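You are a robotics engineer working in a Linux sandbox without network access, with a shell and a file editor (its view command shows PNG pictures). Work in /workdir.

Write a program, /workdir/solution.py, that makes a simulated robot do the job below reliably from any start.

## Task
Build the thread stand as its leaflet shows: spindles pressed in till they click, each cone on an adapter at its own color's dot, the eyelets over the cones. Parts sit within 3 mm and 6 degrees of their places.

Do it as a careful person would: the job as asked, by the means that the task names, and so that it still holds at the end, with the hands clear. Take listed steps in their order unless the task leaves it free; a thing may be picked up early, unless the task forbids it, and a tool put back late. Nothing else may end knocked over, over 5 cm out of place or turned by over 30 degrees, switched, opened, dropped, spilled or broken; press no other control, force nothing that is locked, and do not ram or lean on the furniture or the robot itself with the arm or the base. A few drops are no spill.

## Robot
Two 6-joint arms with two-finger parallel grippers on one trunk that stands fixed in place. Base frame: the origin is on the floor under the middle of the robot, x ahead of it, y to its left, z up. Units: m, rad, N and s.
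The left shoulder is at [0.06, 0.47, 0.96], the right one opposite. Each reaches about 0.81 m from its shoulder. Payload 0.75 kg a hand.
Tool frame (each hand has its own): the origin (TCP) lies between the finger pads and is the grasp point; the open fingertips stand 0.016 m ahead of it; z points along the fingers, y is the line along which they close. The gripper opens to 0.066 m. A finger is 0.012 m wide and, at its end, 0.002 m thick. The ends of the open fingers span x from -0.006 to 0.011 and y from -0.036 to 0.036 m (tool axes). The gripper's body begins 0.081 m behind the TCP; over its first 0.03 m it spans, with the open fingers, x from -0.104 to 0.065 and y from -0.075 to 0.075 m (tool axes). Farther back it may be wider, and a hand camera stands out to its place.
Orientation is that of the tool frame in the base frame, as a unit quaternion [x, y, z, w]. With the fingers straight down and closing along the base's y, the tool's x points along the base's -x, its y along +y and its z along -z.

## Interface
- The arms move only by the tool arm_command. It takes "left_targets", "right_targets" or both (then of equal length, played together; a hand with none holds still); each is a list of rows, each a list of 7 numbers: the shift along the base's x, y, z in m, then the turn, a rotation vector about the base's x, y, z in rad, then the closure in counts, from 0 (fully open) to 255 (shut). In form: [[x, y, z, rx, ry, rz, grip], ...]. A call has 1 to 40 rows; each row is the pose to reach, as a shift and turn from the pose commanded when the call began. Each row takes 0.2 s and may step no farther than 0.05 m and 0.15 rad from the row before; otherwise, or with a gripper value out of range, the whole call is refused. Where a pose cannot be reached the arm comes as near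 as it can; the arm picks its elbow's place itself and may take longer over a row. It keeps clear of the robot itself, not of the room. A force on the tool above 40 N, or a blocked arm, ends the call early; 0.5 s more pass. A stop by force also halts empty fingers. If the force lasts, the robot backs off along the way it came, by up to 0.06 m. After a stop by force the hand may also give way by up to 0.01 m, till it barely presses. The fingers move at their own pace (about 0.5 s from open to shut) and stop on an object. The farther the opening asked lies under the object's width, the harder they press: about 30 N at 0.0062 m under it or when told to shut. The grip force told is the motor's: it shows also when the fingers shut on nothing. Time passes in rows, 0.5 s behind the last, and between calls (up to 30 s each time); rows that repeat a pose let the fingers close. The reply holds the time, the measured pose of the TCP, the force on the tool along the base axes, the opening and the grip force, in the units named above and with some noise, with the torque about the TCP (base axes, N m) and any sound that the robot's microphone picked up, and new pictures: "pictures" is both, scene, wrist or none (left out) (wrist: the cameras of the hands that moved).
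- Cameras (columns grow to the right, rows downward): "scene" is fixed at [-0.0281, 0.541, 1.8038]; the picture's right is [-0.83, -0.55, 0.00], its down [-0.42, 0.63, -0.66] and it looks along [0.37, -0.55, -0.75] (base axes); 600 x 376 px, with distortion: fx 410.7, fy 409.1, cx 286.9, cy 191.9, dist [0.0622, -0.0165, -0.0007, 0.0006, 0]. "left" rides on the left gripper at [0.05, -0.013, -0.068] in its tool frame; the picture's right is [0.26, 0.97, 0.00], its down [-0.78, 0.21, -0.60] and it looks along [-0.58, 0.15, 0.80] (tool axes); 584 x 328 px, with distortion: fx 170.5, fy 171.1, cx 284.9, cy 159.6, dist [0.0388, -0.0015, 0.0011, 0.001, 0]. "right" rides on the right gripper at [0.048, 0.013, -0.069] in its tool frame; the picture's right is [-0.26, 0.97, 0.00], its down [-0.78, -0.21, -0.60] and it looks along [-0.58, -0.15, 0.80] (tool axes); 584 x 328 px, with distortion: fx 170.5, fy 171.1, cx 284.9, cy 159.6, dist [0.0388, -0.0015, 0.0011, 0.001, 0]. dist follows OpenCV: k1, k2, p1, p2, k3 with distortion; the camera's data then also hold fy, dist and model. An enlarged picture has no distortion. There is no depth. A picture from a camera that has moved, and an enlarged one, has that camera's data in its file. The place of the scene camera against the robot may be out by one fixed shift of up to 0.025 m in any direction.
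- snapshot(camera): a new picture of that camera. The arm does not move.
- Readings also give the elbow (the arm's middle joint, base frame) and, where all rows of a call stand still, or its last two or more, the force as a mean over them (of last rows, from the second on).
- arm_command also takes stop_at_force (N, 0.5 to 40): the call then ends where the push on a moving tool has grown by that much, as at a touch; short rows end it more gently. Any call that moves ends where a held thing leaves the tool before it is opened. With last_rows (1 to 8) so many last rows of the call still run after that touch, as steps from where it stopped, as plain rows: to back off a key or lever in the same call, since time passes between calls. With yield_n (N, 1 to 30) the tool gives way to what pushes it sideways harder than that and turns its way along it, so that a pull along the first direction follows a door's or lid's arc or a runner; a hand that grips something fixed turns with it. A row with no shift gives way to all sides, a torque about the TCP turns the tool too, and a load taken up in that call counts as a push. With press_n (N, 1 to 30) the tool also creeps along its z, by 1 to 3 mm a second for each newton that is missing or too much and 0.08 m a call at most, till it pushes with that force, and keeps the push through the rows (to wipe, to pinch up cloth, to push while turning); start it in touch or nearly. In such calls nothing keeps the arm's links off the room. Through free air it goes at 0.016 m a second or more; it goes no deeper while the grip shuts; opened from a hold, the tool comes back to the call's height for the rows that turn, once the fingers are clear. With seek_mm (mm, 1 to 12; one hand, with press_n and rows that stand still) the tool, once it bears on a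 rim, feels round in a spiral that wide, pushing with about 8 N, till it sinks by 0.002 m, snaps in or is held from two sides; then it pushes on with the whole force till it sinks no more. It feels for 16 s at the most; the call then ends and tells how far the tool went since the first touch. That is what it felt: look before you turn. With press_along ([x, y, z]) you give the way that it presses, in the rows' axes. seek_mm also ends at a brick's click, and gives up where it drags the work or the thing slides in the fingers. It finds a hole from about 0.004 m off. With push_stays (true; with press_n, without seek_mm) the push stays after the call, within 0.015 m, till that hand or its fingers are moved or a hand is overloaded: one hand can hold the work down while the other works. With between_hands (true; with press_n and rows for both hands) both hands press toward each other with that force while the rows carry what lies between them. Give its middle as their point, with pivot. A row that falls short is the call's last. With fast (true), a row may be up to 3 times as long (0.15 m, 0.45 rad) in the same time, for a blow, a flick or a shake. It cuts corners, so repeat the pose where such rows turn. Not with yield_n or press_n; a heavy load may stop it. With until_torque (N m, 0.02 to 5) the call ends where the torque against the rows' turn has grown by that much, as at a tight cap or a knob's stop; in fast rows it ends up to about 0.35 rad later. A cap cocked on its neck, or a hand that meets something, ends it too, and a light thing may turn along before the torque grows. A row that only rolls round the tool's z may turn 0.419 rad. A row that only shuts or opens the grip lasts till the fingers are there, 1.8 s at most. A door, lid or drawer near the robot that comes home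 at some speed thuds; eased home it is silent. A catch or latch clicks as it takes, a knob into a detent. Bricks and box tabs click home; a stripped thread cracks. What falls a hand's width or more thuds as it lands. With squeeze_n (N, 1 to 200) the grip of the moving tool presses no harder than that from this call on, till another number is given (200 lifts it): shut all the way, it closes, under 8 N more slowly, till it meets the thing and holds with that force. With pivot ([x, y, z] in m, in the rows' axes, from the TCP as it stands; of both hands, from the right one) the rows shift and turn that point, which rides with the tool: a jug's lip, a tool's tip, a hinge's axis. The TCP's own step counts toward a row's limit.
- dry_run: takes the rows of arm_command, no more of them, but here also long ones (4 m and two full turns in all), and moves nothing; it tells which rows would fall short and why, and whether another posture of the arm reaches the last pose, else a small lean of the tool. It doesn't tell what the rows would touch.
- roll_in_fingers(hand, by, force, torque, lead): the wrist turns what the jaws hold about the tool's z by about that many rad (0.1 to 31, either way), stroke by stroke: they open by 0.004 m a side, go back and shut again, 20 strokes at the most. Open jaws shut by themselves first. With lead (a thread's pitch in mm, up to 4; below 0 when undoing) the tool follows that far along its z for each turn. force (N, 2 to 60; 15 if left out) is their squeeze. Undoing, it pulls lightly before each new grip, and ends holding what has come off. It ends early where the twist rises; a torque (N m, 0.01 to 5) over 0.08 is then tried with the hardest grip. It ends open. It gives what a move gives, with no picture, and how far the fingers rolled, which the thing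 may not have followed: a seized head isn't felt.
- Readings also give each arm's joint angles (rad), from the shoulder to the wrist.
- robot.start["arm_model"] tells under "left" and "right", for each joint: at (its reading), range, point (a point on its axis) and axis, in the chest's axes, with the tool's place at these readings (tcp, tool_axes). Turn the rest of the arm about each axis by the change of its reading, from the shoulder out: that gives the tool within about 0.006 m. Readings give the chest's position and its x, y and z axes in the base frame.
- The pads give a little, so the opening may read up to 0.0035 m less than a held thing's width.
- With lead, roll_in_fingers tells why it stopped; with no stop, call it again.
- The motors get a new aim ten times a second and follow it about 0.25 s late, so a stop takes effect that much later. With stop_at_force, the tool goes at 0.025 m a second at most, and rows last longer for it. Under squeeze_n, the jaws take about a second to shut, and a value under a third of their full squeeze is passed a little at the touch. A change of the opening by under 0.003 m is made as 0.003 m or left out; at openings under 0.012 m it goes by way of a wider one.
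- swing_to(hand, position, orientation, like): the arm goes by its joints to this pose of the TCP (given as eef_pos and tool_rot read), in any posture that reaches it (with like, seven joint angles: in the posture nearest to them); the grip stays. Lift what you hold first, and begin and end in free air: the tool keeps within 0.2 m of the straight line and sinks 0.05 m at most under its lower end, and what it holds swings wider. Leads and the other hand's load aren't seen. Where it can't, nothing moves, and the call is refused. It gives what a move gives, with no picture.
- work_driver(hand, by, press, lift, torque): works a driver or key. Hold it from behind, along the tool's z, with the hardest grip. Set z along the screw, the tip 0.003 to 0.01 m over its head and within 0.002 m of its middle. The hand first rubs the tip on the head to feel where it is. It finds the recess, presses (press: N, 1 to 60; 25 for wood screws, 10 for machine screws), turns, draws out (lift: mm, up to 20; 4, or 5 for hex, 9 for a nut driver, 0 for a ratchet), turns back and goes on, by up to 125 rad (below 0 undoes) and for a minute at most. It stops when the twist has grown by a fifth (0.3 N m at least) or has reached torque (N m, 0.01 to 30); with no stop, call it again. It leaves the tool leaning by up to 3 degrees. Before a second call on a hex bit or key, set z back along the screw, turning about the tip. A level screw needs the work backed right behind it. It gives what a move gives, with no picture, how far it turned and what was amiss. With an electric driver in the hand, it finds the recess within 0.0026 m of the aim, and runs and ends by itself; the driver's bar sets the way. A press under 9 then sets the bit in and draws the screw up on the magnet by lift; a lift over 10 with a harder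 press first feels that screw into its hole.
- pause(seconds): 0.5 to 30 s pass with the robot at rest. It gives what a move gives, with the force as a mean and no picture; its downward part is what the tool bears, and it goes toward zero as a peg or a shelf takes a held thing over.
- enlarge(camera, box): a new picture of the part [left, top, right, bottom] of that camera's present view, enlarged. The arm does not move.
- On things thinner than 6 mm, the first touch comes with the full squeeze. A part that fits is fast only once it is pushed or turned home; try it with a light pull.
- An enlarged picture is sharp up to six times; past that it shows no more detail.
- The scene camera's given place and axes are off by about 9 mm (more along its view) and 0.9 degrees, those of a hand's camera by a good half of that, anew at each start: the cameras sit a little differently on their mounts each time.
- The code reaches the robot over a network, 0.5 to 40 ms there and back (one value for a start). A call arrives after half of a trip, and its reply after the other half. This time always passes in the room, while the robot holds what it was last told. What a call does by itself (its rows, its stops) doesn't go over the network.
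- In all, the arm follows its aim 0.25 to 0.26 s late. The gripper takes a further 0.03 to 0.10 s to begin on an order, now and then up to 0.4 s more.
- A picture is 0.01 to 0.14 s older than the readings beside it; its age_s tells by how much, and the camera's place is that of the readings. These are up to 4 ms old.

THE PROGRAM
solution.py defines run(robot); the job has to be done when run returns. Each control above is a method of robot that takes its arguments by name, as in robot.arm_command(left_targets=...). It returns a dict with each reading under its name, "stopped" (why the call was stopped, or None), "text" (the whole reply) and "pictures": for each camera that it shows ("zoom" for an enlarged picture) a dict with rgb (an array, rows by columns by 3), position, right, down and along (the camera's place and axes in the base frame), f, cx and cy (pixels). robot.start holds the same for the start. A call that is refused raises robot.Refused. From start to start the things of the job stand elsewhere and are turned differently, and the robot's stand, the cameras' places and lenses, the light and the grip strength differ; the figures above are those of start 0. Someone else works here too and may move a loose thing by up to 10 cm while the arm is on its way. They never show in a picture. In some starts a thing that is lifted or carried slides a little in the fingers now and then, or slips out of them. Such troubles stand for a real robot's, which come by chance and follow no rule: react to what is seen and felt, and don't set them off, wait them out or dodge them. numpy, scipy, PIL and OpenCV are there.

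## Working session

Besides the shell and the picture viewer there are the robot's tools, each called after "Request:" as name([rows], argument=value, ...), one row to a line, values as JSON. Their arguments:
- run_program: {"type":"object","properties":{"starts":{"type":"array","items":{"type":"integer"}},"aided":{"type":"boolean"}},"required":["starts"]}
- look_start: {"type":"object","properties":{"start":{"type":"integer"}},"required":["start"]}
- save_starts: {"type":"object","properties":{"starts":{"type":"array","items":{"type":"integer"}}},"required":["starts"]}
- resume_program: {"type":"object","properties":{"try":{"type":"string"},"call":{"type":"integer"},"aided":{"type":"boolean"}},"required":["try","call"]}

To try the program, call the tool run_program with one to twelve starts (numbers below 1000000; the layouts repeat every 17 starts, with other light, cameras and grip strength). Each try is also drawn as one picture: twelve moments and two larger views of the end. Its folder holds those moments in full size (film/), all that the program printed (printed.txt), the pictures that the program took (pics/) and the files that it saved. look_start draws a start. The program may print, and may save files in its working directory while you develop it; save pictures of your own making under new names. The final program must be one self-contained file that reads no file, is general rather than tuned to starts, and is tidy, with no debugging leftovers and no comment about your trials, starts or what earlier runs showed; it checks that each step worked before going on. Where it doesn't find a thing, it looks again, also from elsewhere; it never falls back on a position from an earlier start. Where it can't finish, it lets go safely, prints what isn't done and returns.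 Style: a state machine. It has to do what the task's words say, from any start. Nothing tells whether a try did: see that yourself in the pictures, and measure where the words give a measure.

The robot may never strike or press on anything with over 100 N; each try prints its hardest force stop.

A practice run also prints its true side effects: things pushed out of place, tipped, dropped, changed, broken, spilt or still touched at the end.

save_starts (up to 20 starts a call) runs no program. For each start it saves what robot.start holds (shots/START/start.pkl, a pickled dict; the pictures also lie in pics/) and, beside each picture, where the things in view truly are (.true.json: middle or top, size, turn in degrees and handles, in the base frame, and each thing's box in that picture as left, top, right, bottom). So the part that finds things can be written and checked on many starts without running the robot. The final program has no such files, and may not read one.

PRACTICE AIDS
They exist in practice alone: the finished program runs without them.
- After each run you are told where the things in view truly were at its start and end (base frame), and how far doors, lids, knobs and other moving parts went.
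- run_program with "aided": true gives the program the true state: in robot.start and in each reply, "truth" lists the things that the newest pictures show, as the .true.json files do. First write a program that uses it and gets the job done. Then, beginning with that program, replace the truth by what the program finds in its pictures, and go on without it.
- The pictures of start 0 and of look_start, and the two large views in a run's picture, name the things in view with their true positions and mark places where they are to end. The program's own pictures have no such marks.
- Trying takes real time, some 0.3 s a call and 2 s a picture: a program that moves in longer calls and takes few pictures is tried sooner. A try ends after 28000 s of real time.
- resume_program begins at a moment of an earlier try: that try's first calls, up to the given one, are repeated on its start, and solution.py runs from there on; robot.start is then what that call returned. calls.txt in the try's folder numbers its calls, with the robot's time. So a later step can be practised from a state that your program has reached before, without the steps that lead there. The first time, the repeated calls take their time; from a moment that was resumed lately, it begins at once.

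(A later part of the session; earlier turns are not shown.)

```bash
cd /workdir/dev; cat plan.py
```

```text
from bench import *

# ---------------------------------------------------------------- planning grips and ways

DOWN = np.diag([-1.0, 1.0, -1.0])
PAD_MIDDLE = 0.003
STAND_OFF = 0.055
HOVER = 0.015
LIFT = 0.04
PASS_COST, RELAY_COST = 3.0, 8.0
# The least room, and ample room, for the fingers, the rest of the hand, the forearm and a load.
AT_WORK = np.array([(1.2, 7), (5, 20), (10, 25), (1, 5)]) * MM
ON_THE_WAY = np.array([(2, 25), (4, 30), (8, 30), (2, 25)]) * MM

# Where each shape may be gripped: the point and the width (mm), the jaws' turn (degrees), and how bad a place it is.
HOLDS = {SPINDLE: [((0, 0, z), 11, 0 * EZ, cost) for z, cost in ((17, 0.2), (25, 0), (33, 0.15), (42, 0.5), (52, 0.9))]
         + [((-16, 0, 2), 4, 90 * EX, 1)],
         ADAPTER: [((0, 0, 16), 22.5, 0 * EZ, 0), ((0, 0, 7), 24, 0 * EZ, 1), ((0, 0, 21), 21.5, 0 * EZ, 0.6)],
         CONE: [((0, 0, 57), 34.5, 0 * EZ, 0), ((0, 0, 25), 40, 0 * EZ, 1)],
         MAST: [((0, 0, z), width, spin * EZ, cost) for width, spin in ((24, 0), (8, 90))
                for z, cost in ((50, 0.3), (80, 0), (100, 0), (122, 0.1))]
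         + [((x, 0, z), 24, 0 * EZ, cost) for x in (-4.5, 4.5) for z, cost in ((80, 2.5), (102, 2.8), (122, 3.2))],
         BAR: [(point, width, (spin + half) * EZ, cost) for half in (0, 180) for point, width, spin, cost in
               (((0, 0, 14), 32, 0, 0), ((0, 0, 10), 20, 90, 0.2), ((0, 66, 3), 10, 90, 4), ((0, -66, 3), 10, 90, 4))]}
Grip = namedtuple("Grip", "pose width opening cost")
Option = namedtuple("Option", "cost choice")
NO_OPTION = Option(np.inf, None)


def between(a, A, b, B, enough):
    """The room between two placed shapes, if it is less than enough."""
    T, room = inv(A) @ B, enough
    for shape, points in ((a, apply(T, b.cloud)), (b, apply(inv(T), a.vertices))):
        near = ((points > shape.bounds[0] - enough) & (points < shape.bounds[1] + enough)).all(1)
        if near.any():
            room = min(room, shape.distance(points[near]).min())
    return room


def hand(side, T, width):
    return [(fingers(round(width, 3)), T), (PALM[side], T)]


class Space:
    """The free room among some solids, over the table and short of the wall."""

    def __init__(self, solids, floor=-np.inf, wall=-np.inf):
        self.solids, self.floor, self.wall = solids, floor, wall
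        self.middles = np.array([apply(T, shape.ball[0]) for shape, T in solids])
        self.radii = np.array([shape.ball[1] for shape, _ in solids])

    def room(self, shape, T, enough):
        _, y, z = apply(T, shape.vertices).min(0)
        room = min(enough, z - self.floor, y - self.wall)
        apart = np.linalg.norm(self.middles - apply(T, shape.ball[0]), axis=1) - self.radii - shape.ball[1]
        for k in np.argsort(apart):
            if room > max(apart[k], 0):
                room = between(shape, T, *self.solids[k], room)
        return room

    def crowding(self, parts, margins=AT_WORK):
        """0 where all of an arm's parts have ample room, 1 or more where one has too little."""
        worst = 0.0
        for (shape, T), (least, ample) in zip(parts, margins):
            if worst < 1:
                worst = max(worst, (ample - self.room(shape, T, ample)) / (ample - least))
        return worst

    def cost(self, stages):
        """The cost of the most crowded of several stages of a move."""
        worst = 0.0
        for parts in stages:
            worst = max(worst, self.crowding(parts))
            if worst >= 1:
                return np.inf
        return 4 * worst ** 2


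def space_for(bench, arm, *but):
    return Space(bench.obstacles(arm.load, *but) + bench.other(arm).body(), TABLE, bench.wall)


def nearest_arm(bench, T):
    return min(bench.arms, key=lambda arm: np.linalg.norm(SHOULDER[arm.side] - T[:3, 3]))


def limb(side, q, width):
    """Fingers, hand and forearm at a posture."""
    points, _, tool = chain(side, q)
    return hand(side, tool, width) + [(LINK, along(points[3] - points[2], points[2]))]


def laden(arm, q):
    """Fingers, hand, forearm and load, if any, at a posture."""
    parts = limb(arm.side, q, arm.width)
    return parts + [(arm.load.kind.shape, parts[0][1] @ arm.load.local)] if arm.load else parts


def backing(side, T, width, distances=(0, 0.025, STAND_OFF)):
    """The stages of a hand that comes up to, or backs off from, the pose T."""
    return (limb(side, joints_for(side, T @ shift(z=-d)), width) for d in distances)


def ease(side, tools, lift=0.0):
    """The strain of working at these tool poses, backing off from them, and rising from them."""
    stages = [joints_for(side, T) for T in (tools, tools @ shift(z=-STAND_OFF), shift(z=lift) @ tools)]
    smooth = np.ptp(stages, axis=0).max(-1) < 1.2
    return np.where(smooth, np.mean([strain(q) for q in stages], axis=0), np.inf)


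def brink(bench, T):
    """How likely a part carried there is to go over the table's front edge if it drops: 0 to 1."""
    return np.clip(1 - (T[..., 0, 3] - bench.front) / (0.05 + 0.5 * np.abs(T[..., 2, 3] - TABLE)), 0, 1)


def from_above(tools):
    """Which tool poses suit work on the table: pointing down, the jaws about level, and no part too low."""
    clear = [(tools[..., 2, :3] @ shape.vertices.T).min(-1) + tools[..., 2, 3] > TABLE + least + 0.3 * MM
             for (shape, _), (least, _) in zip(hand("right", tools, 0.03), AT_WORK)]
    return (tools[..., 2, 2] < -0.55) & (np.abs(tools[..., 2, 1]) < 0.15) & clear[0] & clear[1]


def cheapest(estimates, settle, limit=300, best=NO_OPTION):
    """The best option that settle(*index) gives, trying the indices in the order of their low estimates."""
    for k in np.argsort(estimates, axis=None, kind="stable")[:limit]:
        if not estimates.flat[k] < best.cost - 0.15:
            break
        extra, choice = settle(*np.unravel_index(k, estimates.shape))
        if estimates.flat[k] + extra < best.cost:
            best = Option(estimates.flat[k] + extra, choice)
    return best


@lru_cache(maxsize=None)
def grips_on(shape, camera):
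    """The tool poses in a shape's frame, leaning either way, in which the open hand has room round it."""
    grips, itself = [], Space([(shape, np.eye(4))])
    for point, width, spin, cost in HOLDS[shape]:
        for lean in np.arange(-165, 180, 15) * DEG:
            R = rot(spin * DEG) @ rot(-EY * lean) @ DOWN
            for depth, play, extra in ((4, 7, 0), (9, 7, 0.4), (9, 4, 1.2), (12, 5, 2.0)):
                T = pose(R, np.array(point) * MM) @ shift(-PAD_MIDDLE, 0, -depth * MM)
                opening = (width + 2 * play) * MM
                crowding = itself.crowding(hand("right", T, opening), AT_WORK * (1, 0.55))
                if crowding < 1 and shape.distance((T @ camera.told_mount)[:3, 3]) > 0.025:
                    unseen = 2.5 * blur(camera, shape, T, width * MM) / MM
                    grips.append(Grip(T, width * MM, opening, cost + extra + 2 * crowding ** 2 + unseen))
    return grips


def blur(camera, shape, T, width):
    """How unsure the hand's camera leaves the sideways place of the foot of a shape that is gripped at T."""
    camera.view.pose = T @ camera.told_mount
    line = outline(camera.view, shape, np.eye(4), [(fingers(width), T)])
    J = leverage(camera.view, line, np.zeros(3))
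    doubt = np.linalg.inv(J.T @ (J * line.weights[:, None]) + np.linalg.inv(spread(2 * MM, 4 * DEG)))
    return np.sqrt(doubt[0, 0] + doubt[1, 1])


class Plan:
    """How one part gets to its seat: in the grip it is picked with, by way of the other hand, or of the table."""

    # What handing over from each grip costs beyond the best case; it is much the same for any seat.
    pass_costs = {}

    def __init__(self, bench, part, seat, lead):
        self.bench, self.part, self.lead, kind = bench, part, lead, part.kind
        self.fitter, self.space = nearest_arm(bench, seat), Space(bench.obstacles(part), TABLE, bench.wall)
        self.seats, self.grips = seat @ kind.twins, grips_on(kind.shape, self.fitter.camera)
        self.poses = kind.twins @ np.array([grip.pose for grip in self.grips])[:, None]
        self.costs = np.array([grip.cost for grip in self.grips])
        self.seat_estimates = self.seat_ease(seat @ self.poses).min(1)
        self.least = (self.seat_estimates + self.costs).min()
        self.seat_cost = lru_cache(None)(lambda k: self.seating(self.grips[k]).cost)
        self.rests = kind.rests
        self.relay_costs = np.min([np.where(from_above(rest @ self.poses).any(1), self.least + RELAY_COST + 2 * n, np.inf)
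                                   for n, rest in enumerate(self.rests)], axis=0)

    def seat_ease(self, tools):
        """The strain of seating the part from these tool poses; they should point down and keep its foot in view."""
        eyes = tools @ self.fitter.camera.told_mount
        foot = np.einsum("...ji,...j->...i", eyes[..., :3, :3], self.seats[0, :3, 3] - EZ * 0.008 - eyes[..., :3, 3])
        unseen = (np.abs(np.arctan2(foot[..., 1], foot[..., 2])) / DEG - 36).clip(0, 8) / 2
        return ease(self.fitter.side, tools, self.lead + HOVER) + 1.5 * (1 + tools[..., 2, 2]) + unseen

    def seating(self, grip):
        """The best way round to seat the part in this grip: its pose on the seat."""
        side, tools = self.fitter.side, self.seats @ grip.pose

        def settle(k):
            lifted = [limb(side, joints_for(side, shift(z=z) @ tools[k]), grip.width)
                      for z in (self.lead / 2, self.lead + HOVER)]
            return self.space.cost([*backing(side, tools[k], grip.opening), *lifted]), self.seats[k]
        return cheapest(self.seat_ease(tools), settle)

    def pressing(self):
        """The best grip on the seated part for a hard push: so low that sliding fingertips soon meet its flange."""
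        side, tools = self.fitter.side, self.part.pose @ self.poses
        tips = self.poses[..., 2, :3] @ FINGERTIP + self.poses[..., 2, 3]
        estimates = ease(side, tools) + self.costs[:, None] + 300 * tips + 5 * (1 + tools[..., 2, 2])

        def settle(k, j):
            grip = self.grips[k]._replace(pose=self.poses[k, j])
            return self.space.cost(backing(side, tools[k, j], grip.opening)), grip
        return cheapest(np.where(tools[..., 2, 2] < -0.6, estimates, np.inf), settle)

    def picking(self, best, aside=False):
        """The part, an arm and a grip to pick it up with, for its seat or to be laid aside, if that beats the best."""
        tools, arms = self.part.pose @ self.poses, self.bench.arms
        onward = np.array([self.relay_costs if aside else self.onward_estimates(arm) for arm in arms])
        estimates = np.array([ease(arm.side, tools, LIFT) for arm in arms]) + (self.costs + onward)[..., None]

        def settle(a, k, j):
            arm, grip = arms[a], self.grips[k]._replace(pose=self.poses[k, j])
            lifted = limb(arm.side, joints_for(arm.side, shift(z=LIFT) @ tools[k, j]), grip.width)
            cost = self.space.cost([*backing(arm.side, tools[k, j], grip.opening), lifted])
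            if np.isfinite(cost) and not aside:
                cost += self.onward_cost(arm, k) - onward[a, k]
            return cost, (self.part, arm, grip)
        return cheapest(estimates, settle, 6000, best)

    def onward_estimates(self, arm):
        """Low estimates of what is still to do once the arm holds the part, for each grip."""
        return np.minimum(self.seat_estimates if arm is self.fitter else PASS_COST + self.least, self.relay_costs)

    def onward_cost(self, arm, k):
        if arm is self.fitter:
            return min(self.seat_cost(k), self.relay_costs[k])
        key = self.part.kind, k
        if key not in self.pass_costs:
            self.pass_costs[key] = max(self.taking(arm, self.grips[k], self.hands_cost).cost - self.least, 0)
        return min(PASS_COST + self.least + self.pass_costs[key], self.relay_costs[k])

    def hands_cost(self, giver, held, grip):
        """How much the two hands crowd each other while one comes up and the other leaves."""
        cost, pairs = 0.0, ((giver, held, self.bench.other(giver), grip), (self.bench.other(giver), grip, giver, held))
        for holder, hold, mover, move in pairs:
            if np.isfinite(cost):
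                space = Space(hand(holder.side, hold.pose, hold.width))
                cost += space.cost(hand(mover.side, move.pose @ shift(z=-d), move.opening) for d in (0, 0.03))
        return Option(cost, grip)

    def taking(self, giver, held, judge):
        """The best grip for the fitting hand to take the part over with, if that beats laying it down."""
        apart = np.linalg.norm(self.poses[..., :3, 3] - held.pose[:3, 3], axis=-1)
        facing = self.poses[..., :3, 2] @ held.pose[:3, 2]
        estimates = (self.costs + self.seat_estimates)[:, None] + np.maximum(facing + 0.3, 0)
        estimates = np.where((facing < 0.35) & (apart > 0.016), estimates, np.inf)

        def settle(k, j):
            cost, choice = judge(giver, held, self.grips[k]._replace(pose=self.poses[k, j]))
            return cost + (self.seat_cost(k) - self.seat_estimates[k] if np.isfinite(cost) else 0), choice
        return cheapest(estimates, settle, 300, Option(self.least + RELAY_COST - PASS_COST, None))

    def passing(self, giver, held):
        """The part's pose where the hands meet, and the other hand's grip."""
        rng, taker = np.random.default_rng(0), self.bench.other(giver)
        meetings = np.tile(np.eye(4), (16000, 1, 1))
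        meetings[:, :3, :3] = Rotation.random(len(meetings), rng).as_matrix()
        low = np.array([max(self.bench.front + 0.03, 0.38), -0.14, TABLE + 0.11])
        meetings[:, :3, 3] = low + rng.random((len(meetings), 3)) * (0.12, 0.28, 0.2)
        meetings = meetings @ inv(shift(*self.part.kind.shape.ball[0]))
        giving = ease(giver.side, meetings @ held.pose) + 6 * (meetings[:, 2, 3] - low[2]) + 1.5 * brink(self.bench, meetings)
        best = np.argsort(giving)[:3000]
        meetings, giving = meetings[best], giving[best]

        def judge(giver, held, grip):
            cost = self.hands_cost(giver, held, grip).cost
            if not np.isfinite(cost):
                return NO_OPTION

            def settle(k):
                stages = [*backing(giver.side, meetings[k] @ held.pose, held.opening, (0, STAND_OFF)),
                          *backing(taker.side, meetings[k] @ grip.pose, grip.opening, (0, STAND_OFF))]
                worst = max(self.space.crowding(parts, ON_THE_WAY * 1.5) for parts in stages)
                return 4 * worst ** 2 if worst < 1 else np.inf, (meetings[k], grip)
            meeting = cheapest(giving + ease(taker.side, meetings @ grip.pose), settle, 40)
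            return Option(cost + meeting.cost - giving[0], meeting.choice)
        return self.taking(giver, held, judge)

    def laying(self, arm):
        """A pose in which the arm can lay the part on the table, clear of everything and easy to pick up again."""
        rng, bench, kind, best = np.random.default_rng(0), self.bench, self.part.kind, NO_OPTION
        spots = rng.uniform((bench.front + 0.05, bench.wall + 0.12, 0, -np.pi), (bench.front + 0.3, 0.42, 0, np.pi), (5000, 4))
        spots, beside = np.array([flat(*spot) for spot in spots]), Space(self.space.solids)

        def settle(k):
            room = beside.room(kind.shape, places[k], 0.05)
            if room < 0.015 or apply(places[k], kind.shape.vertices)[:, 0].min() < bench.front + 0.03:
                return NO_OPTION
            picker, grip, _ = regrips[later[:, k].argmin()]
            return 60 * (0.05 - room) + self.space.cost([*backing(arm.side, tools[k], arm.grip.opening),
                                                         *backing(picker.side, spots[k] @ grip.pose, grip.opening)]), places[k]
        for poses, rest, cost in self.releases(arm):
            regrips = self.regrips(rest) if len(poses) and cost < best.cost else []
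            if regrips:
                places = spots @ rng.choice(poses, len(spots))
                tools = places @ arm.grip.pose
                later = np.array([ease(picker.side, spots @ grip.pose, LIFT) + cost for picker, grip, cost in regrips])
                best = cheapest(cost + ease(arm.side, tools, LIFT) + later.min(0), settle, 2000, best)
        return best

    def releases(self, arm):
        """The part's poses over the room's origin in which the arm can let it go, the rest it comes to, and a cost."""
        kind, grip = self.part.kind, arm.grip
        for rest in self.rests:
            poses = rest @ kind.twins
            yield poses[from_above(poses @ grip.pose)], rest, 0
        # Failing those, it is let go aslant with its lowest point on the table, and settles by itself.
        for lean in range(-30, 50, 15):
            tool = pose(rot(-EY * lean * DEG) @ DOWN)
            T = tool @ inv(grip.pose)
            parts = zip([*hand(arm.side, tool, grip.opening), (kind.shape, T)], (4 * MM, 9 * MM, MM))
            lowest = min(apply(S, shape.vertices)[:, 2].min() - margin for (shape, S), margin in parts)
            x, y, z = apply(T, kind.shape.ball[0])
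            yield np.array([shift(-x, -y, TABLE - lowest) @ T]), self.rests[0], 30 + 300 * (z - lowest)

    def regrips(self, rest):
        """For either arm, the few best grips on the part as it rests so: the arm, the grip and the cost from there on."""
        tools, regrips = rest @ self.poses, []
        handy = from_above(tools)
        for arm in self.bench.arms:
            estimates = np.where(handy.any(1), self.costs + self.onward_estimates(arm), np.inf)
            for k in np.argsort(estimates)[:min(16, np.isfinite(estimates).sum())]:
                cost = self.costs[k] + self.onward_cost(arm, k) if arm is self.fitter else estimates[k] + 2
                regrips.append((arm, self.grips[k]._replace(pose=tools[k, handy[k].argmax()]), cost))
        return regrips


def tucked(waist):
    return np.array([waist, -0.62, 1.75, 0.0, 1.85, 0.0])


def lookout(space, arm, point):
    """An easy posture from which the hand's camera looks down on a point, past the open fingers."""
    facing = np.arctan2(*(point - SHOULDER[arm.side])[1::-1])
    eye, gaze = arm.camera.local[:3, 3], unit((-0.3, 0, 1))
    views = [(pose(rot(EZ * facing * share) @ rot(-EY * lean * DEG) @ DOWN, point) @ shift(*-(eye + gaze * distance)),
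              (lean / 40) ** 2 + 8 * abs(distance - 0.33))
             for share in (0.3, 0.65, 1) for lean in range(-30, 50, 10) for distance in (0.27, 0.33, 0.39)]
    postures = joints_for(arm.side, np.array([T for T, _ in views]))

    def settle(k):
        crowding = space.crowding(limb(arm.side, postures[k], arm.width), ON_THE_WAY * 2)
        return 4 * crowding ** 2 if crowding < 1 else np.inf, postures[k]
    return cheapest(strain(postures) + [cost for _, cost in views], settle).choice


def route(bench, arm, goal):
    """The postures to pass through on the best way to the goal, or None where every way is blocked."""
    def exits(q):
        T = tool_at(arm.side, q)
        near = [joints_for(arm.side, shift(z=up) @ T @ shift(z=-back))
                for back, up in ((0, 0.05), (0.05, 0), (0, 0.11), (0.05, 0.09))]
        near = [[q]] + [[q, p] for p in near if np.isfinite(strain(p)) and np.abs(p - q).max() < 1]
        return near + [way + [tucked(q[0])] for way in near]

    @lru_cache(maxsize=None)
    def leg_cost(a, b):
        count, total = int(sweep(a, b) / 0.02) + 1, 0.0
        for q in np.linspace(a, b, count + 1)[1:]:
            parts = laden(arm, q)
            crowding = space.crowding(parts, ON_THE_WAY)
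            if crowding > tightest:
                return np.inf
            total += (crowding ** 2 + (0.2 * brink(bench, parts[-1][1]) if arm.load else 0)) * sweep(a, b) / count
        return total

    def settle(k):
        cost = 0.0
        for a, b in zip(ways[k], ways[k][1:]):
            cost += 60 * leg_cost(tuple(a), tuple(b)) if np.isfinite(cost) else 0
        return cost, ways[k]

    space = space_for(bench, arm)
    tightest = max(1.0, *(space.crowding(laden(arm, q), ON_THE_WAY) + 0.02 for q in (arm.posture, goal)))
    ways = [out + back[::-1] for out in exits(arm.posture) for back in exits(goal)]
    lengths = np.array([sum(sweep(a, b) + 0.03 for a, b in zip(way, way[1:])) for way in ways])
    return cheapest(lengths, settle).choice


def sweep(a, b):
    """Roughly how far the hand travels between two postures."""
    return np.linalg.norm(np.subtract(a, b) * (0.5, 0.5, 0.4, 0.22, 0.22, 0.12))
```

```bash
cd /workdir/dev; cat arm.py kinds.py kin.py
```

```text
from belief import *

# ---------------------------------------------------------------- arms

STIFFNESS = np.array([110, 250, 235, 50, 80, 12])
# How far each joint gives to gravity for each metre that upper arm, forearm and hand reach out from it.
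DROOP = np.array([(0, 52, 0, 0, 0, 0), (0, 37, 29, 0, 0, 0), (0, 11, 17, 43, 27, 0)]) * 1e-3
# How far each joint trails its aim when it bears no load.
FRICTION = np.array([5.2, 1.7, 2.6, 2.4, 0.8, 3.9]) * 1e-3
OFFSET_DOUBT = np.array([1.3, 1.1, 1.6, 2.8, 2.2, 3.3]) * DEG
OFFSET_DRIFT = np.array([0.15, 0.2, 0.25, 0.5, 0.5, 0.5]) * DEG
AIM_DOUBT = 0.004
# How far each joint is drawn back before a stroke, so that it has got going when it arrives.
RUN_UP = np.array([8, 10, 12, 15, 15, 15]) * 1e-3
JOINT_SIGNS = {"left": np.array([-1, 1, 1, -1, 1, -1]), "right": np.ones(6)}
COUNTS_PER_M, SHUT, EMPTY = 3876, 255, 0.4 * MM


class Arm(Frame):
    """The true tool frame of one arm: its joint readings, corrected by learnt offsets."""

    def __init__(self, belief, robot, side):
        self.robot, self.side, self.offset = robot, side, np.zeros(6)
        self.read(robot.start)
        reach = jacobian(side, self.joints, self.reading[:3, 3])[:3] / (9 * MM)
        super().__init__(belief, np.eye(4), np.linalg.inv(np.diag(OFFSET_DOUBT ** -2) + reach.T @ reach))
        self.stickiness, self.servo_doubt = np.ones(6), np.tile(np.diag([AIM_DOUBT, 0.3]) ** 2, (6, 1, 1))
        self.aim, self.trim, self.strokes = self.aim_for(self.posture), np.zeros(6), 0
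        self.closure, self.load, self.grip, self.clicked = 0, None, None, False
        self.camera = Camera(belief, robot, side, self)

    def read(self, reply):
        """The joint angles are told more coarsely than the tool's position, so they only give its turn."""
        turned = tool_at(self.side, np.delete(reply[self.side + "_joint angles"], 2) * JOINT_SIGNS[self.side])
        self.reading = pose(turned[:3, :3], reply[self.side + "_eef_pos"])
        self.joints, self.width = joints_for(self.side, self.reading), reply[self.side + "_grip_width"]
        self.camera_error = None

    def creep_to(self, told):
        """Follow the tool by the pose that comes with a picture, which is off by a small shift at each posture."""
        if self.camera_error is None:
            self.camera_error = told[:3, 3] - self.reading[:3, 3]
        self.joints = joints_for(self.side, shift(*-self.camera_error) @ told)

    def nudge(self, d):
        self.offset = self.offset + d

    @property
    def posture(self):
        return self.joints + self.offset

    @property
    def pose(self):
        return tool_at(self.side, self.posture)

    def slope(self, point):
        J = np.zeros((6, len(self.belief.cov)))
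        J[:, self.index] = jacobian(self.side, self.posture, point)
        return J

    def body(self, q=None):
        """The (shape, pose) pairs of hand and arm, as they are or at a posture."""
        points, _, tool = chain(self.side, self.posture if q is None else q)
        links = [(LINK, along(points[k + 1] - points[k], points[k])) for k in (1, 2)]
        return [(fingers(self.width), tool), (PALM[self.side], tool)] + links

    def slip_doubt(self):
        """Covariance of how the load may slide and swing between the pads in one carry."""
        return spread((2 * MM, 0.6 * MM, 2 * MM), (1.5 * DEG, 4 * DEG, 1.5 * DEG), pivot=-self.load.local[:3, 3])

    def aim_for(self, q, heading=0):
        """What to ask of the soft joints so that they come to the true posture q, turning the way of `heading`."""
        points, axes, tool = chain(self.side, q)
        links = np.diff(np.r_[points[1:4], [tool[:3, 3]]], axis=0)
        droop = (DROOP * (np.cross(links, EZ) @ axes.T)).sum(0)
        return q - self.offset + droop + heading * self.stickiness * (FRICTION + np.abs(droop) / 2)

    def learn_servo(self, q, heading):
        """Correct each joint's aim and friction by how far it stopped short of q."""
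        trail = (self.aim_for(q, heading) - self.aim_for(q)) / self.stickiness
        H = np.c_[np.abs(heading), trail]
        link = np.einsum("jab,jb->ja", self.servo_doubt, H)
        gain = link / ((link * H).sum(1, keepdims=True) + 0.0012 ** 2)
        self.servo_doubt -= gain[:, :, None] * link[:, None, :]
        shortfall = (q - self.posture).clip(-0.015, 0.015)
        self.aim = self.aim - gain[:, 0] * shortfall
        self.stickiness = (self.stickiness + gain[:, 1] * shortfall).clip(0.4, 2.5)

    def command(self, aims):
        """Play the aims with the present closure; tells whether they ran to their end."""
        before, start = self.joints, tool_at(self.side, self.aim)
        rows = [[*map(float, gap(tool_at(self.side, q), start)), self.closure] for q in aims]
        reply = self.robot.arm_command(**{self.side + "_targets": rows}, pictures="none")
        self.aim = aims[-1]
        self.read(reply)
        self.clicked |= any(line.startswith("heard") and ("snap" in line or "click" in line)
                            for line in reply["text"].splitlines())
        travelled = np.abs(self.joints - before).sum() + 0.02
        self.loosen(np.diag(OFFSET_DRIFT ** 2) * travelled / 2)
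        self.servo_doubt += np.diag([0.003, 0.05]) ** 2 * min(travelled, 1)
        if self.load:
            self.load.loosen(self.slip_doubt() * min(travelled, 1))
        if reply["stopped"]:
            self.aim = self.aim_for(self.posture)
            self.servo_doubt[:, 0, 0] += AIM_DOUBT ** 2
        return not reply["stopped"]

    def send(self, aims):
        aims = spaced(self.side, [self.aim, *aims], 0.045, 0.14)
        return all(self.command(aims[k:k + 40]) for k in range(0, len(aims), 40))

    def leading(self, postures):
        """The aims that take the joints through closely spaced postures, and the way each joint last turns."""
        aims, last, heading = [], self.posture, np.zeros(6)
        for q in postures:
            moves = np.abs(q - last) > 0.001
            heading, last = np.where(moves, np.sign(q - last), heading), np.where(moves, q, last)
            aims.append(self.aim_for(q, heading))
        return aims, heading

    def follow(self, postures, free=True):
        """Go through the postures and rest at the last; `free` says that nothing is touched there."""
        aims, heading = self.leading(postures)
        arrived = self.send(aims + 2 * aims[-1:] + [self.aim_for(postures[-1])])
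        if free and arrived:
            self.learn_servo(postures[-1], heading)
        return arrived

    def glide(self, T, step=0.012, free=True):
        """Take the true tool to T in a straight line."""
        return self.follow(line_of_postures(self.side, self.pose, T, step), free)

    def travel(self, way):
        self.trim, self.strokes = np.zeros(6), 0
        return self.follow(spaced(self.side, way, 0.03, 0.1))

    def come_down(self, T):
        """Come straight down to T. Such strokes repeat closely, so each one trims the aim of the next."""
        postures = line_of_postures(self.side, shift(z=0.009) @ T, T, 0.002)
        top, end = postures[0], postures[-1]
        heading = np.where(end - top < -0.0004, -1, 1)
        drawn = [self.aim_for(top, -heading)] + 2 * [self.aim_for(top - heading * RUN_UP, -heading)]
        stroke = [self.aim_for(q, heading) for q in (top, *postures, end, end)]
        arrived = self.send(np.array(drawn + stroke) + self.trim)
        self.strokes += 1
        self.trim = self.trim + (0.35 + 0.55 / self.strokes ** 2) * (end - self.posture).clip(-0.02, 0.02)
        return arrived

    def sink(self, depth):
        """Carry the last stroke on, with no joint turning back."""
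        step = joints_for(self.side, shift(z=-depth) @ self.pose) - self.posture
        return self.send(self.aim + np.outer((1 / 3, 2 / 3, 1, 1), step))

    def push(self, q, point, force):
        """Aim so far past the posture q that a point of the hand bears on what it touches with just this force."""
        J = jacobian(self.side, q, point)
        heading = np.sign(np.linalg.solve(J, np.r_[force, 0, 0, 0]))
        return self.send(np.linspace(self.aim, self.aim_for(q, heading) + force @ J[:3] / STIFFNESS, 4)[[1, 2, 3, 3]])

    def relax(self):
        """Stop bearing on anything."""
        return self.send([self.aim_for(self.posture)])

    def open_to(self, width):
        self.closure = int(np.clip((OPEN - width) * COUNTS_PER_M, 0, SHUT))
        self.command(2 * [self.aim])


def spaced(side, postures, shift_step, turn_step):
    """The postures after the first, with as many between them as keep the tool's steps within bounds."""
    out = []
    for a, b in zip(postures, postures[1:]):
        for n in range(1, 200):
            qs = np.linspace(a, b, n + 1)
            tools = [tool_at(side, q) for q in qs]
            steps = np.array([gap(T, S) for T, S in zip(tools[1:], tools)]).reshape(-1, 2, 3)
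            if (np.linalg.norm(steps, axis=2) < (shift_step, turn_step)).all():
                break
        out += list(qs[1:])
    return out


def line_of_postures(side, start, end, step):
    d = gap(end, start)
    n = int(max(np.linalg.norm(d[:3]), np.linalg.norm(d[3:]) * 0.2) / step) + 1
    return joints_for(side, np.array([moved(start, d * k / n) for k in range(1, n + 1)]))
from belief import *
from dataclasses import dataclass

# ---------------------------------------------------------------- the things on the table


def upright(T):
    return T[2, 2] > np.cos(5 * DEG)


@dataclass(frozen=True, eq=False)
class Kind:
    """A sort of thing, with the tilts (degrees) at which it rests, the usual first, or leans on something."""
    name: str
    shape: Shape
    paint: str
    count: int = 1
    tilts: tuple = (0,)
    leanings: tuple = ()
    symmetry: int = 24
    least_share: float = 0.45
    least_cover: float = 0.45
    most_spill: float = 0.25
    most_yaw: float = np.pi
    roughness: float = 0.15 * MM

    @property
    def round(self):
        return self.symmetry > 2

    @property
    def sheen(self):
        """What it may look like in deep shade, or where it mirrors its neighbours."""
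        return "pale" if self.paint in ("white", "grey", "steel", "beige") else self.paint

    @property
    def twins(self):
        """The turns that leave it as it is."""
        return np.array([flat(0, 0, 0, 2 * np.pi * k / self.symmetry) for k in range(self.symmetry)])

    @property
    def model_doubt(self):
        return spread(self.roughness, 9 * self.roughness)

    def matches(self, found):
        return found.share > self.least_share and found.cover > self.least_cover and found.support > 8

    def tracks(self, found):
        """Where a thing is expected just there, a good outline will do without its colour."""
        coloured = found.share > self.least_share and found.share ** 2 * found.cover > 0.08
        return (coloured or found.share > 0.6) and found.support > 8

    def resting(self, tilt):
        """Its pose on the table at the room's origin, tilted about its y, or about its x where the tilt is negative."""
        R = rot((EY if tilt > 0 else EX) * tilt * DEG)
        lowest = (self.shape.vertices @ R[2]).min() if tilt else 0.0
        return pose(R, (0, 0, TABLE - lowest))

    @property
    def rests(self):
        return [self.resting(tilt) for tilt in self.tilts]

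    def settled(self, T, level):
        """The pose nearest to T in which it rests on that level."""
        if upright(T):
            return flat(T[0, 3], T[1, 3], level, yaw_of(T))
        return shift(z=level - apply(T, self.shape.vertices)[:, 2].min()) @ T

    def doubt(self, T, sideways):
        """Covariance of its pose where it has been sighted, resting on whatever it rests on."""
        if upright(T):
            return spread((sideways, sideways, 0.3 * MM), (0.1 * DEG, 0.1 * DEG, 0 if self.round else 4 * DEG))
        corners = self.shape.vertices @ T[:3, :3].T
        across = unit(np.cross(EZ, T[:3, 2]) + 1e-9 * EY)
        return spread((sideways, sideways, 1.2 * MM), (0, 5 * DEG, 5 * DEG),
                      np.c_[np.cross(across, EZ), across, EZ], corners[corners[:, 2].argmin()])


class Thing(Frame):
    def __init__(self, belief, kind, T, cov, parent=None):
        super().__init__(belief, T, cov, parent)
        self.kind, self.quality, self.misses = kind, 0.0, 0

    @property
    def present(self):
        """Whether it, and whatever it sits on, was there at the last look."""
        return not self.misses and (not isinstance(self.parent, Thing) or self.parent.present)

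    @property
    def solid(self):
        return self.kind.shape, self.pose

    @property
    def middle(self):
        return apply(self.pose, self.kind.shape.ball[0])

    @property
    def corners(self):
        return apply(self.pose, self.kind.shape.vertices)


COLOURS = ("red", "yellow", "green", "blue")
KINDS = {kind.name: kind for kind in (
    Kind("base", BASE, "beige", symmetry=1, most_spill=0.35),
    Kind("rack", RACK, "wood", symmetry=2, least_share=0.3),
    Kind("leaflet", LEAFLET, "white", symmetry=1, least_share=0.3, most_spill=1, most_yaw=0.5, roughness=4 * MM),
    Kind("vase", VASE, "mint", least_share=0.3, roughness=4 * MM),
    Kind("dish", DISH, "white", least_share=0.35, roughness=2 * MM),
    *(Kind(colour + " cone", CONE, colour, tilts=(0, 96), least_share=0.4) for colour in COLOURS),
    Kind("spool", SPOOL, "red tan", roughness=MM),
    Kind("bar", BAR, "grey", tilts=(0, 164), symmetry=1, least_share=0.4),
    Kind("mast", MAST, "steel", tilts=(-90, 90), symmetry=2, least_share=0.43),
    Kind("spindle", SPINDLE, "white", 4, (102,), (70, 37, 55, 86, 116)),
    Kind("adapter", ADAPTER, "grey", 4, (0, 95, 180)),
    Kind("thimble", THIMBLE, "steel", least_share=0.3, least_cover=0.35, roughness=MM))}
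from geo import *

# ---------------------------------------------------------------- kinematics

UPPER_ARM = np.array([0.0596, 0.0, 0.3])
FOREARM = 0.3
HAND = 0.1997
SHOULDER = {"left": np.array([0.06, 0.47, 0.96]), "right": np.array([0.06, -0.47, 0.96])}
# The joints' ranges, drawn in to keep off a straight elbow and a straight wrist.
JOINT_LOW = np.array([-1.9, -1.3, 0.55, -2.9, 0.22, -2.9])
JOINT_HIGH = np.array([1.9, 1.12, 2.6, 2.9, 2.12, 2.9])


def turn(i, j, a):
    """Rotations by the angles a that take axis i toward axis j."""
    R = np.tile(np.eye(3), np.shape(a) + (1, 1))
    R[..., i, i] = R[..., j, j] = np.cos(a)
    R[..., j, i], R[..., i, j] = np.sin(a), -np.sin(a)
    return R


def chain(side, q):
    """A point on each joint's axis, the axes and the tool's pose at the joint angles q."""
    shoulder = SHOULDER[side]
    waist = turn(0, 1, q[0])
    upper = waist @ turn(2, 0, q[1])
    fore = upper @ turn(2, 0, q[2])
    fork = fore @ turn(0, 1, q[3])
    tool = fork @ turn(2, 0, q[4]) @ turn(0, 1, q[5])
    elbow = shoulder + upper @ UPPER_ARM
    wrist = elbow + fore[:, 2] * FOREARM
    return (np.array([shoulder, shoulder, elbow, wrist, wrist, wrist]),
            np.array([EZ, waist[:, 1], waist[:, 1], fore[:, 2], fork[:, 1], tool[:, 2]]),
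            pose(tool, wrist + tool[:, 2] * HAND))


def tool_at(side, q):
    return chain(side, q)[2]


def jacobian(side, q, point):
    points, axes, _ = chain(side, q)
    return np.c_[np.cross(axes, point - points), axes].T


def joints_for(side, T):
    """Elbow-up joint angles for one tool pose or an array of them; `strain` tells whether they will do."""
    x, y, z = np.moveaxis(T[..., :3, 3] - T[..., :3, 2] * HAND - SHOULDER[side], -1, 0)
    out, upper = np.hypot(x, y), np.linalg.norm(UPPER_ARM)
    crook = np.arctan2(UPPER_ARM[0], UPPER_ARM[2])
    bend = np.arccos(np.clip((out ** 2 + z ** 2 - upper ** 2 - FOREARM ** 2) / (2 * upper * FOREARM), -1, 1))
    lift = np.arctan2(out, z) - np.arctan2(FOREARM * np.sin(bend), upper + FOREARM * np.cos(bend))
    waist = np.arctan2(y, x)
    W = turn(2, 0, -lift - bend) @ turn(0, 1, -waist) @ T[..., :3, :3]
    return np.stack([waist, lift - crook, bend + crook, np.arctan2(W[..., 1, 2], W[..., 0, 2]),
                     np.arccos(np.clip(W[..., 2, 2], -1, 1)), np.arctan2(W[..., 2, 1], -W[..., 2, 0])], -1)


def strain(q):
    """How awkward a posture is: near zero when easy, above one near a limit, infinite beyond it."""
    room = np.minimum(q - JOINT_LOW, JOINT_HIGH - q)
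    cost = (1.5 * np.maximum(1 - room / 0.35, 0) ** 2).sum(-1) + 0.1 * q[..., 3] ** 2 + 0.05 * q[..., 5] ** 2
    return np.where((room > 0).all(-1), cost, np.inf)
```

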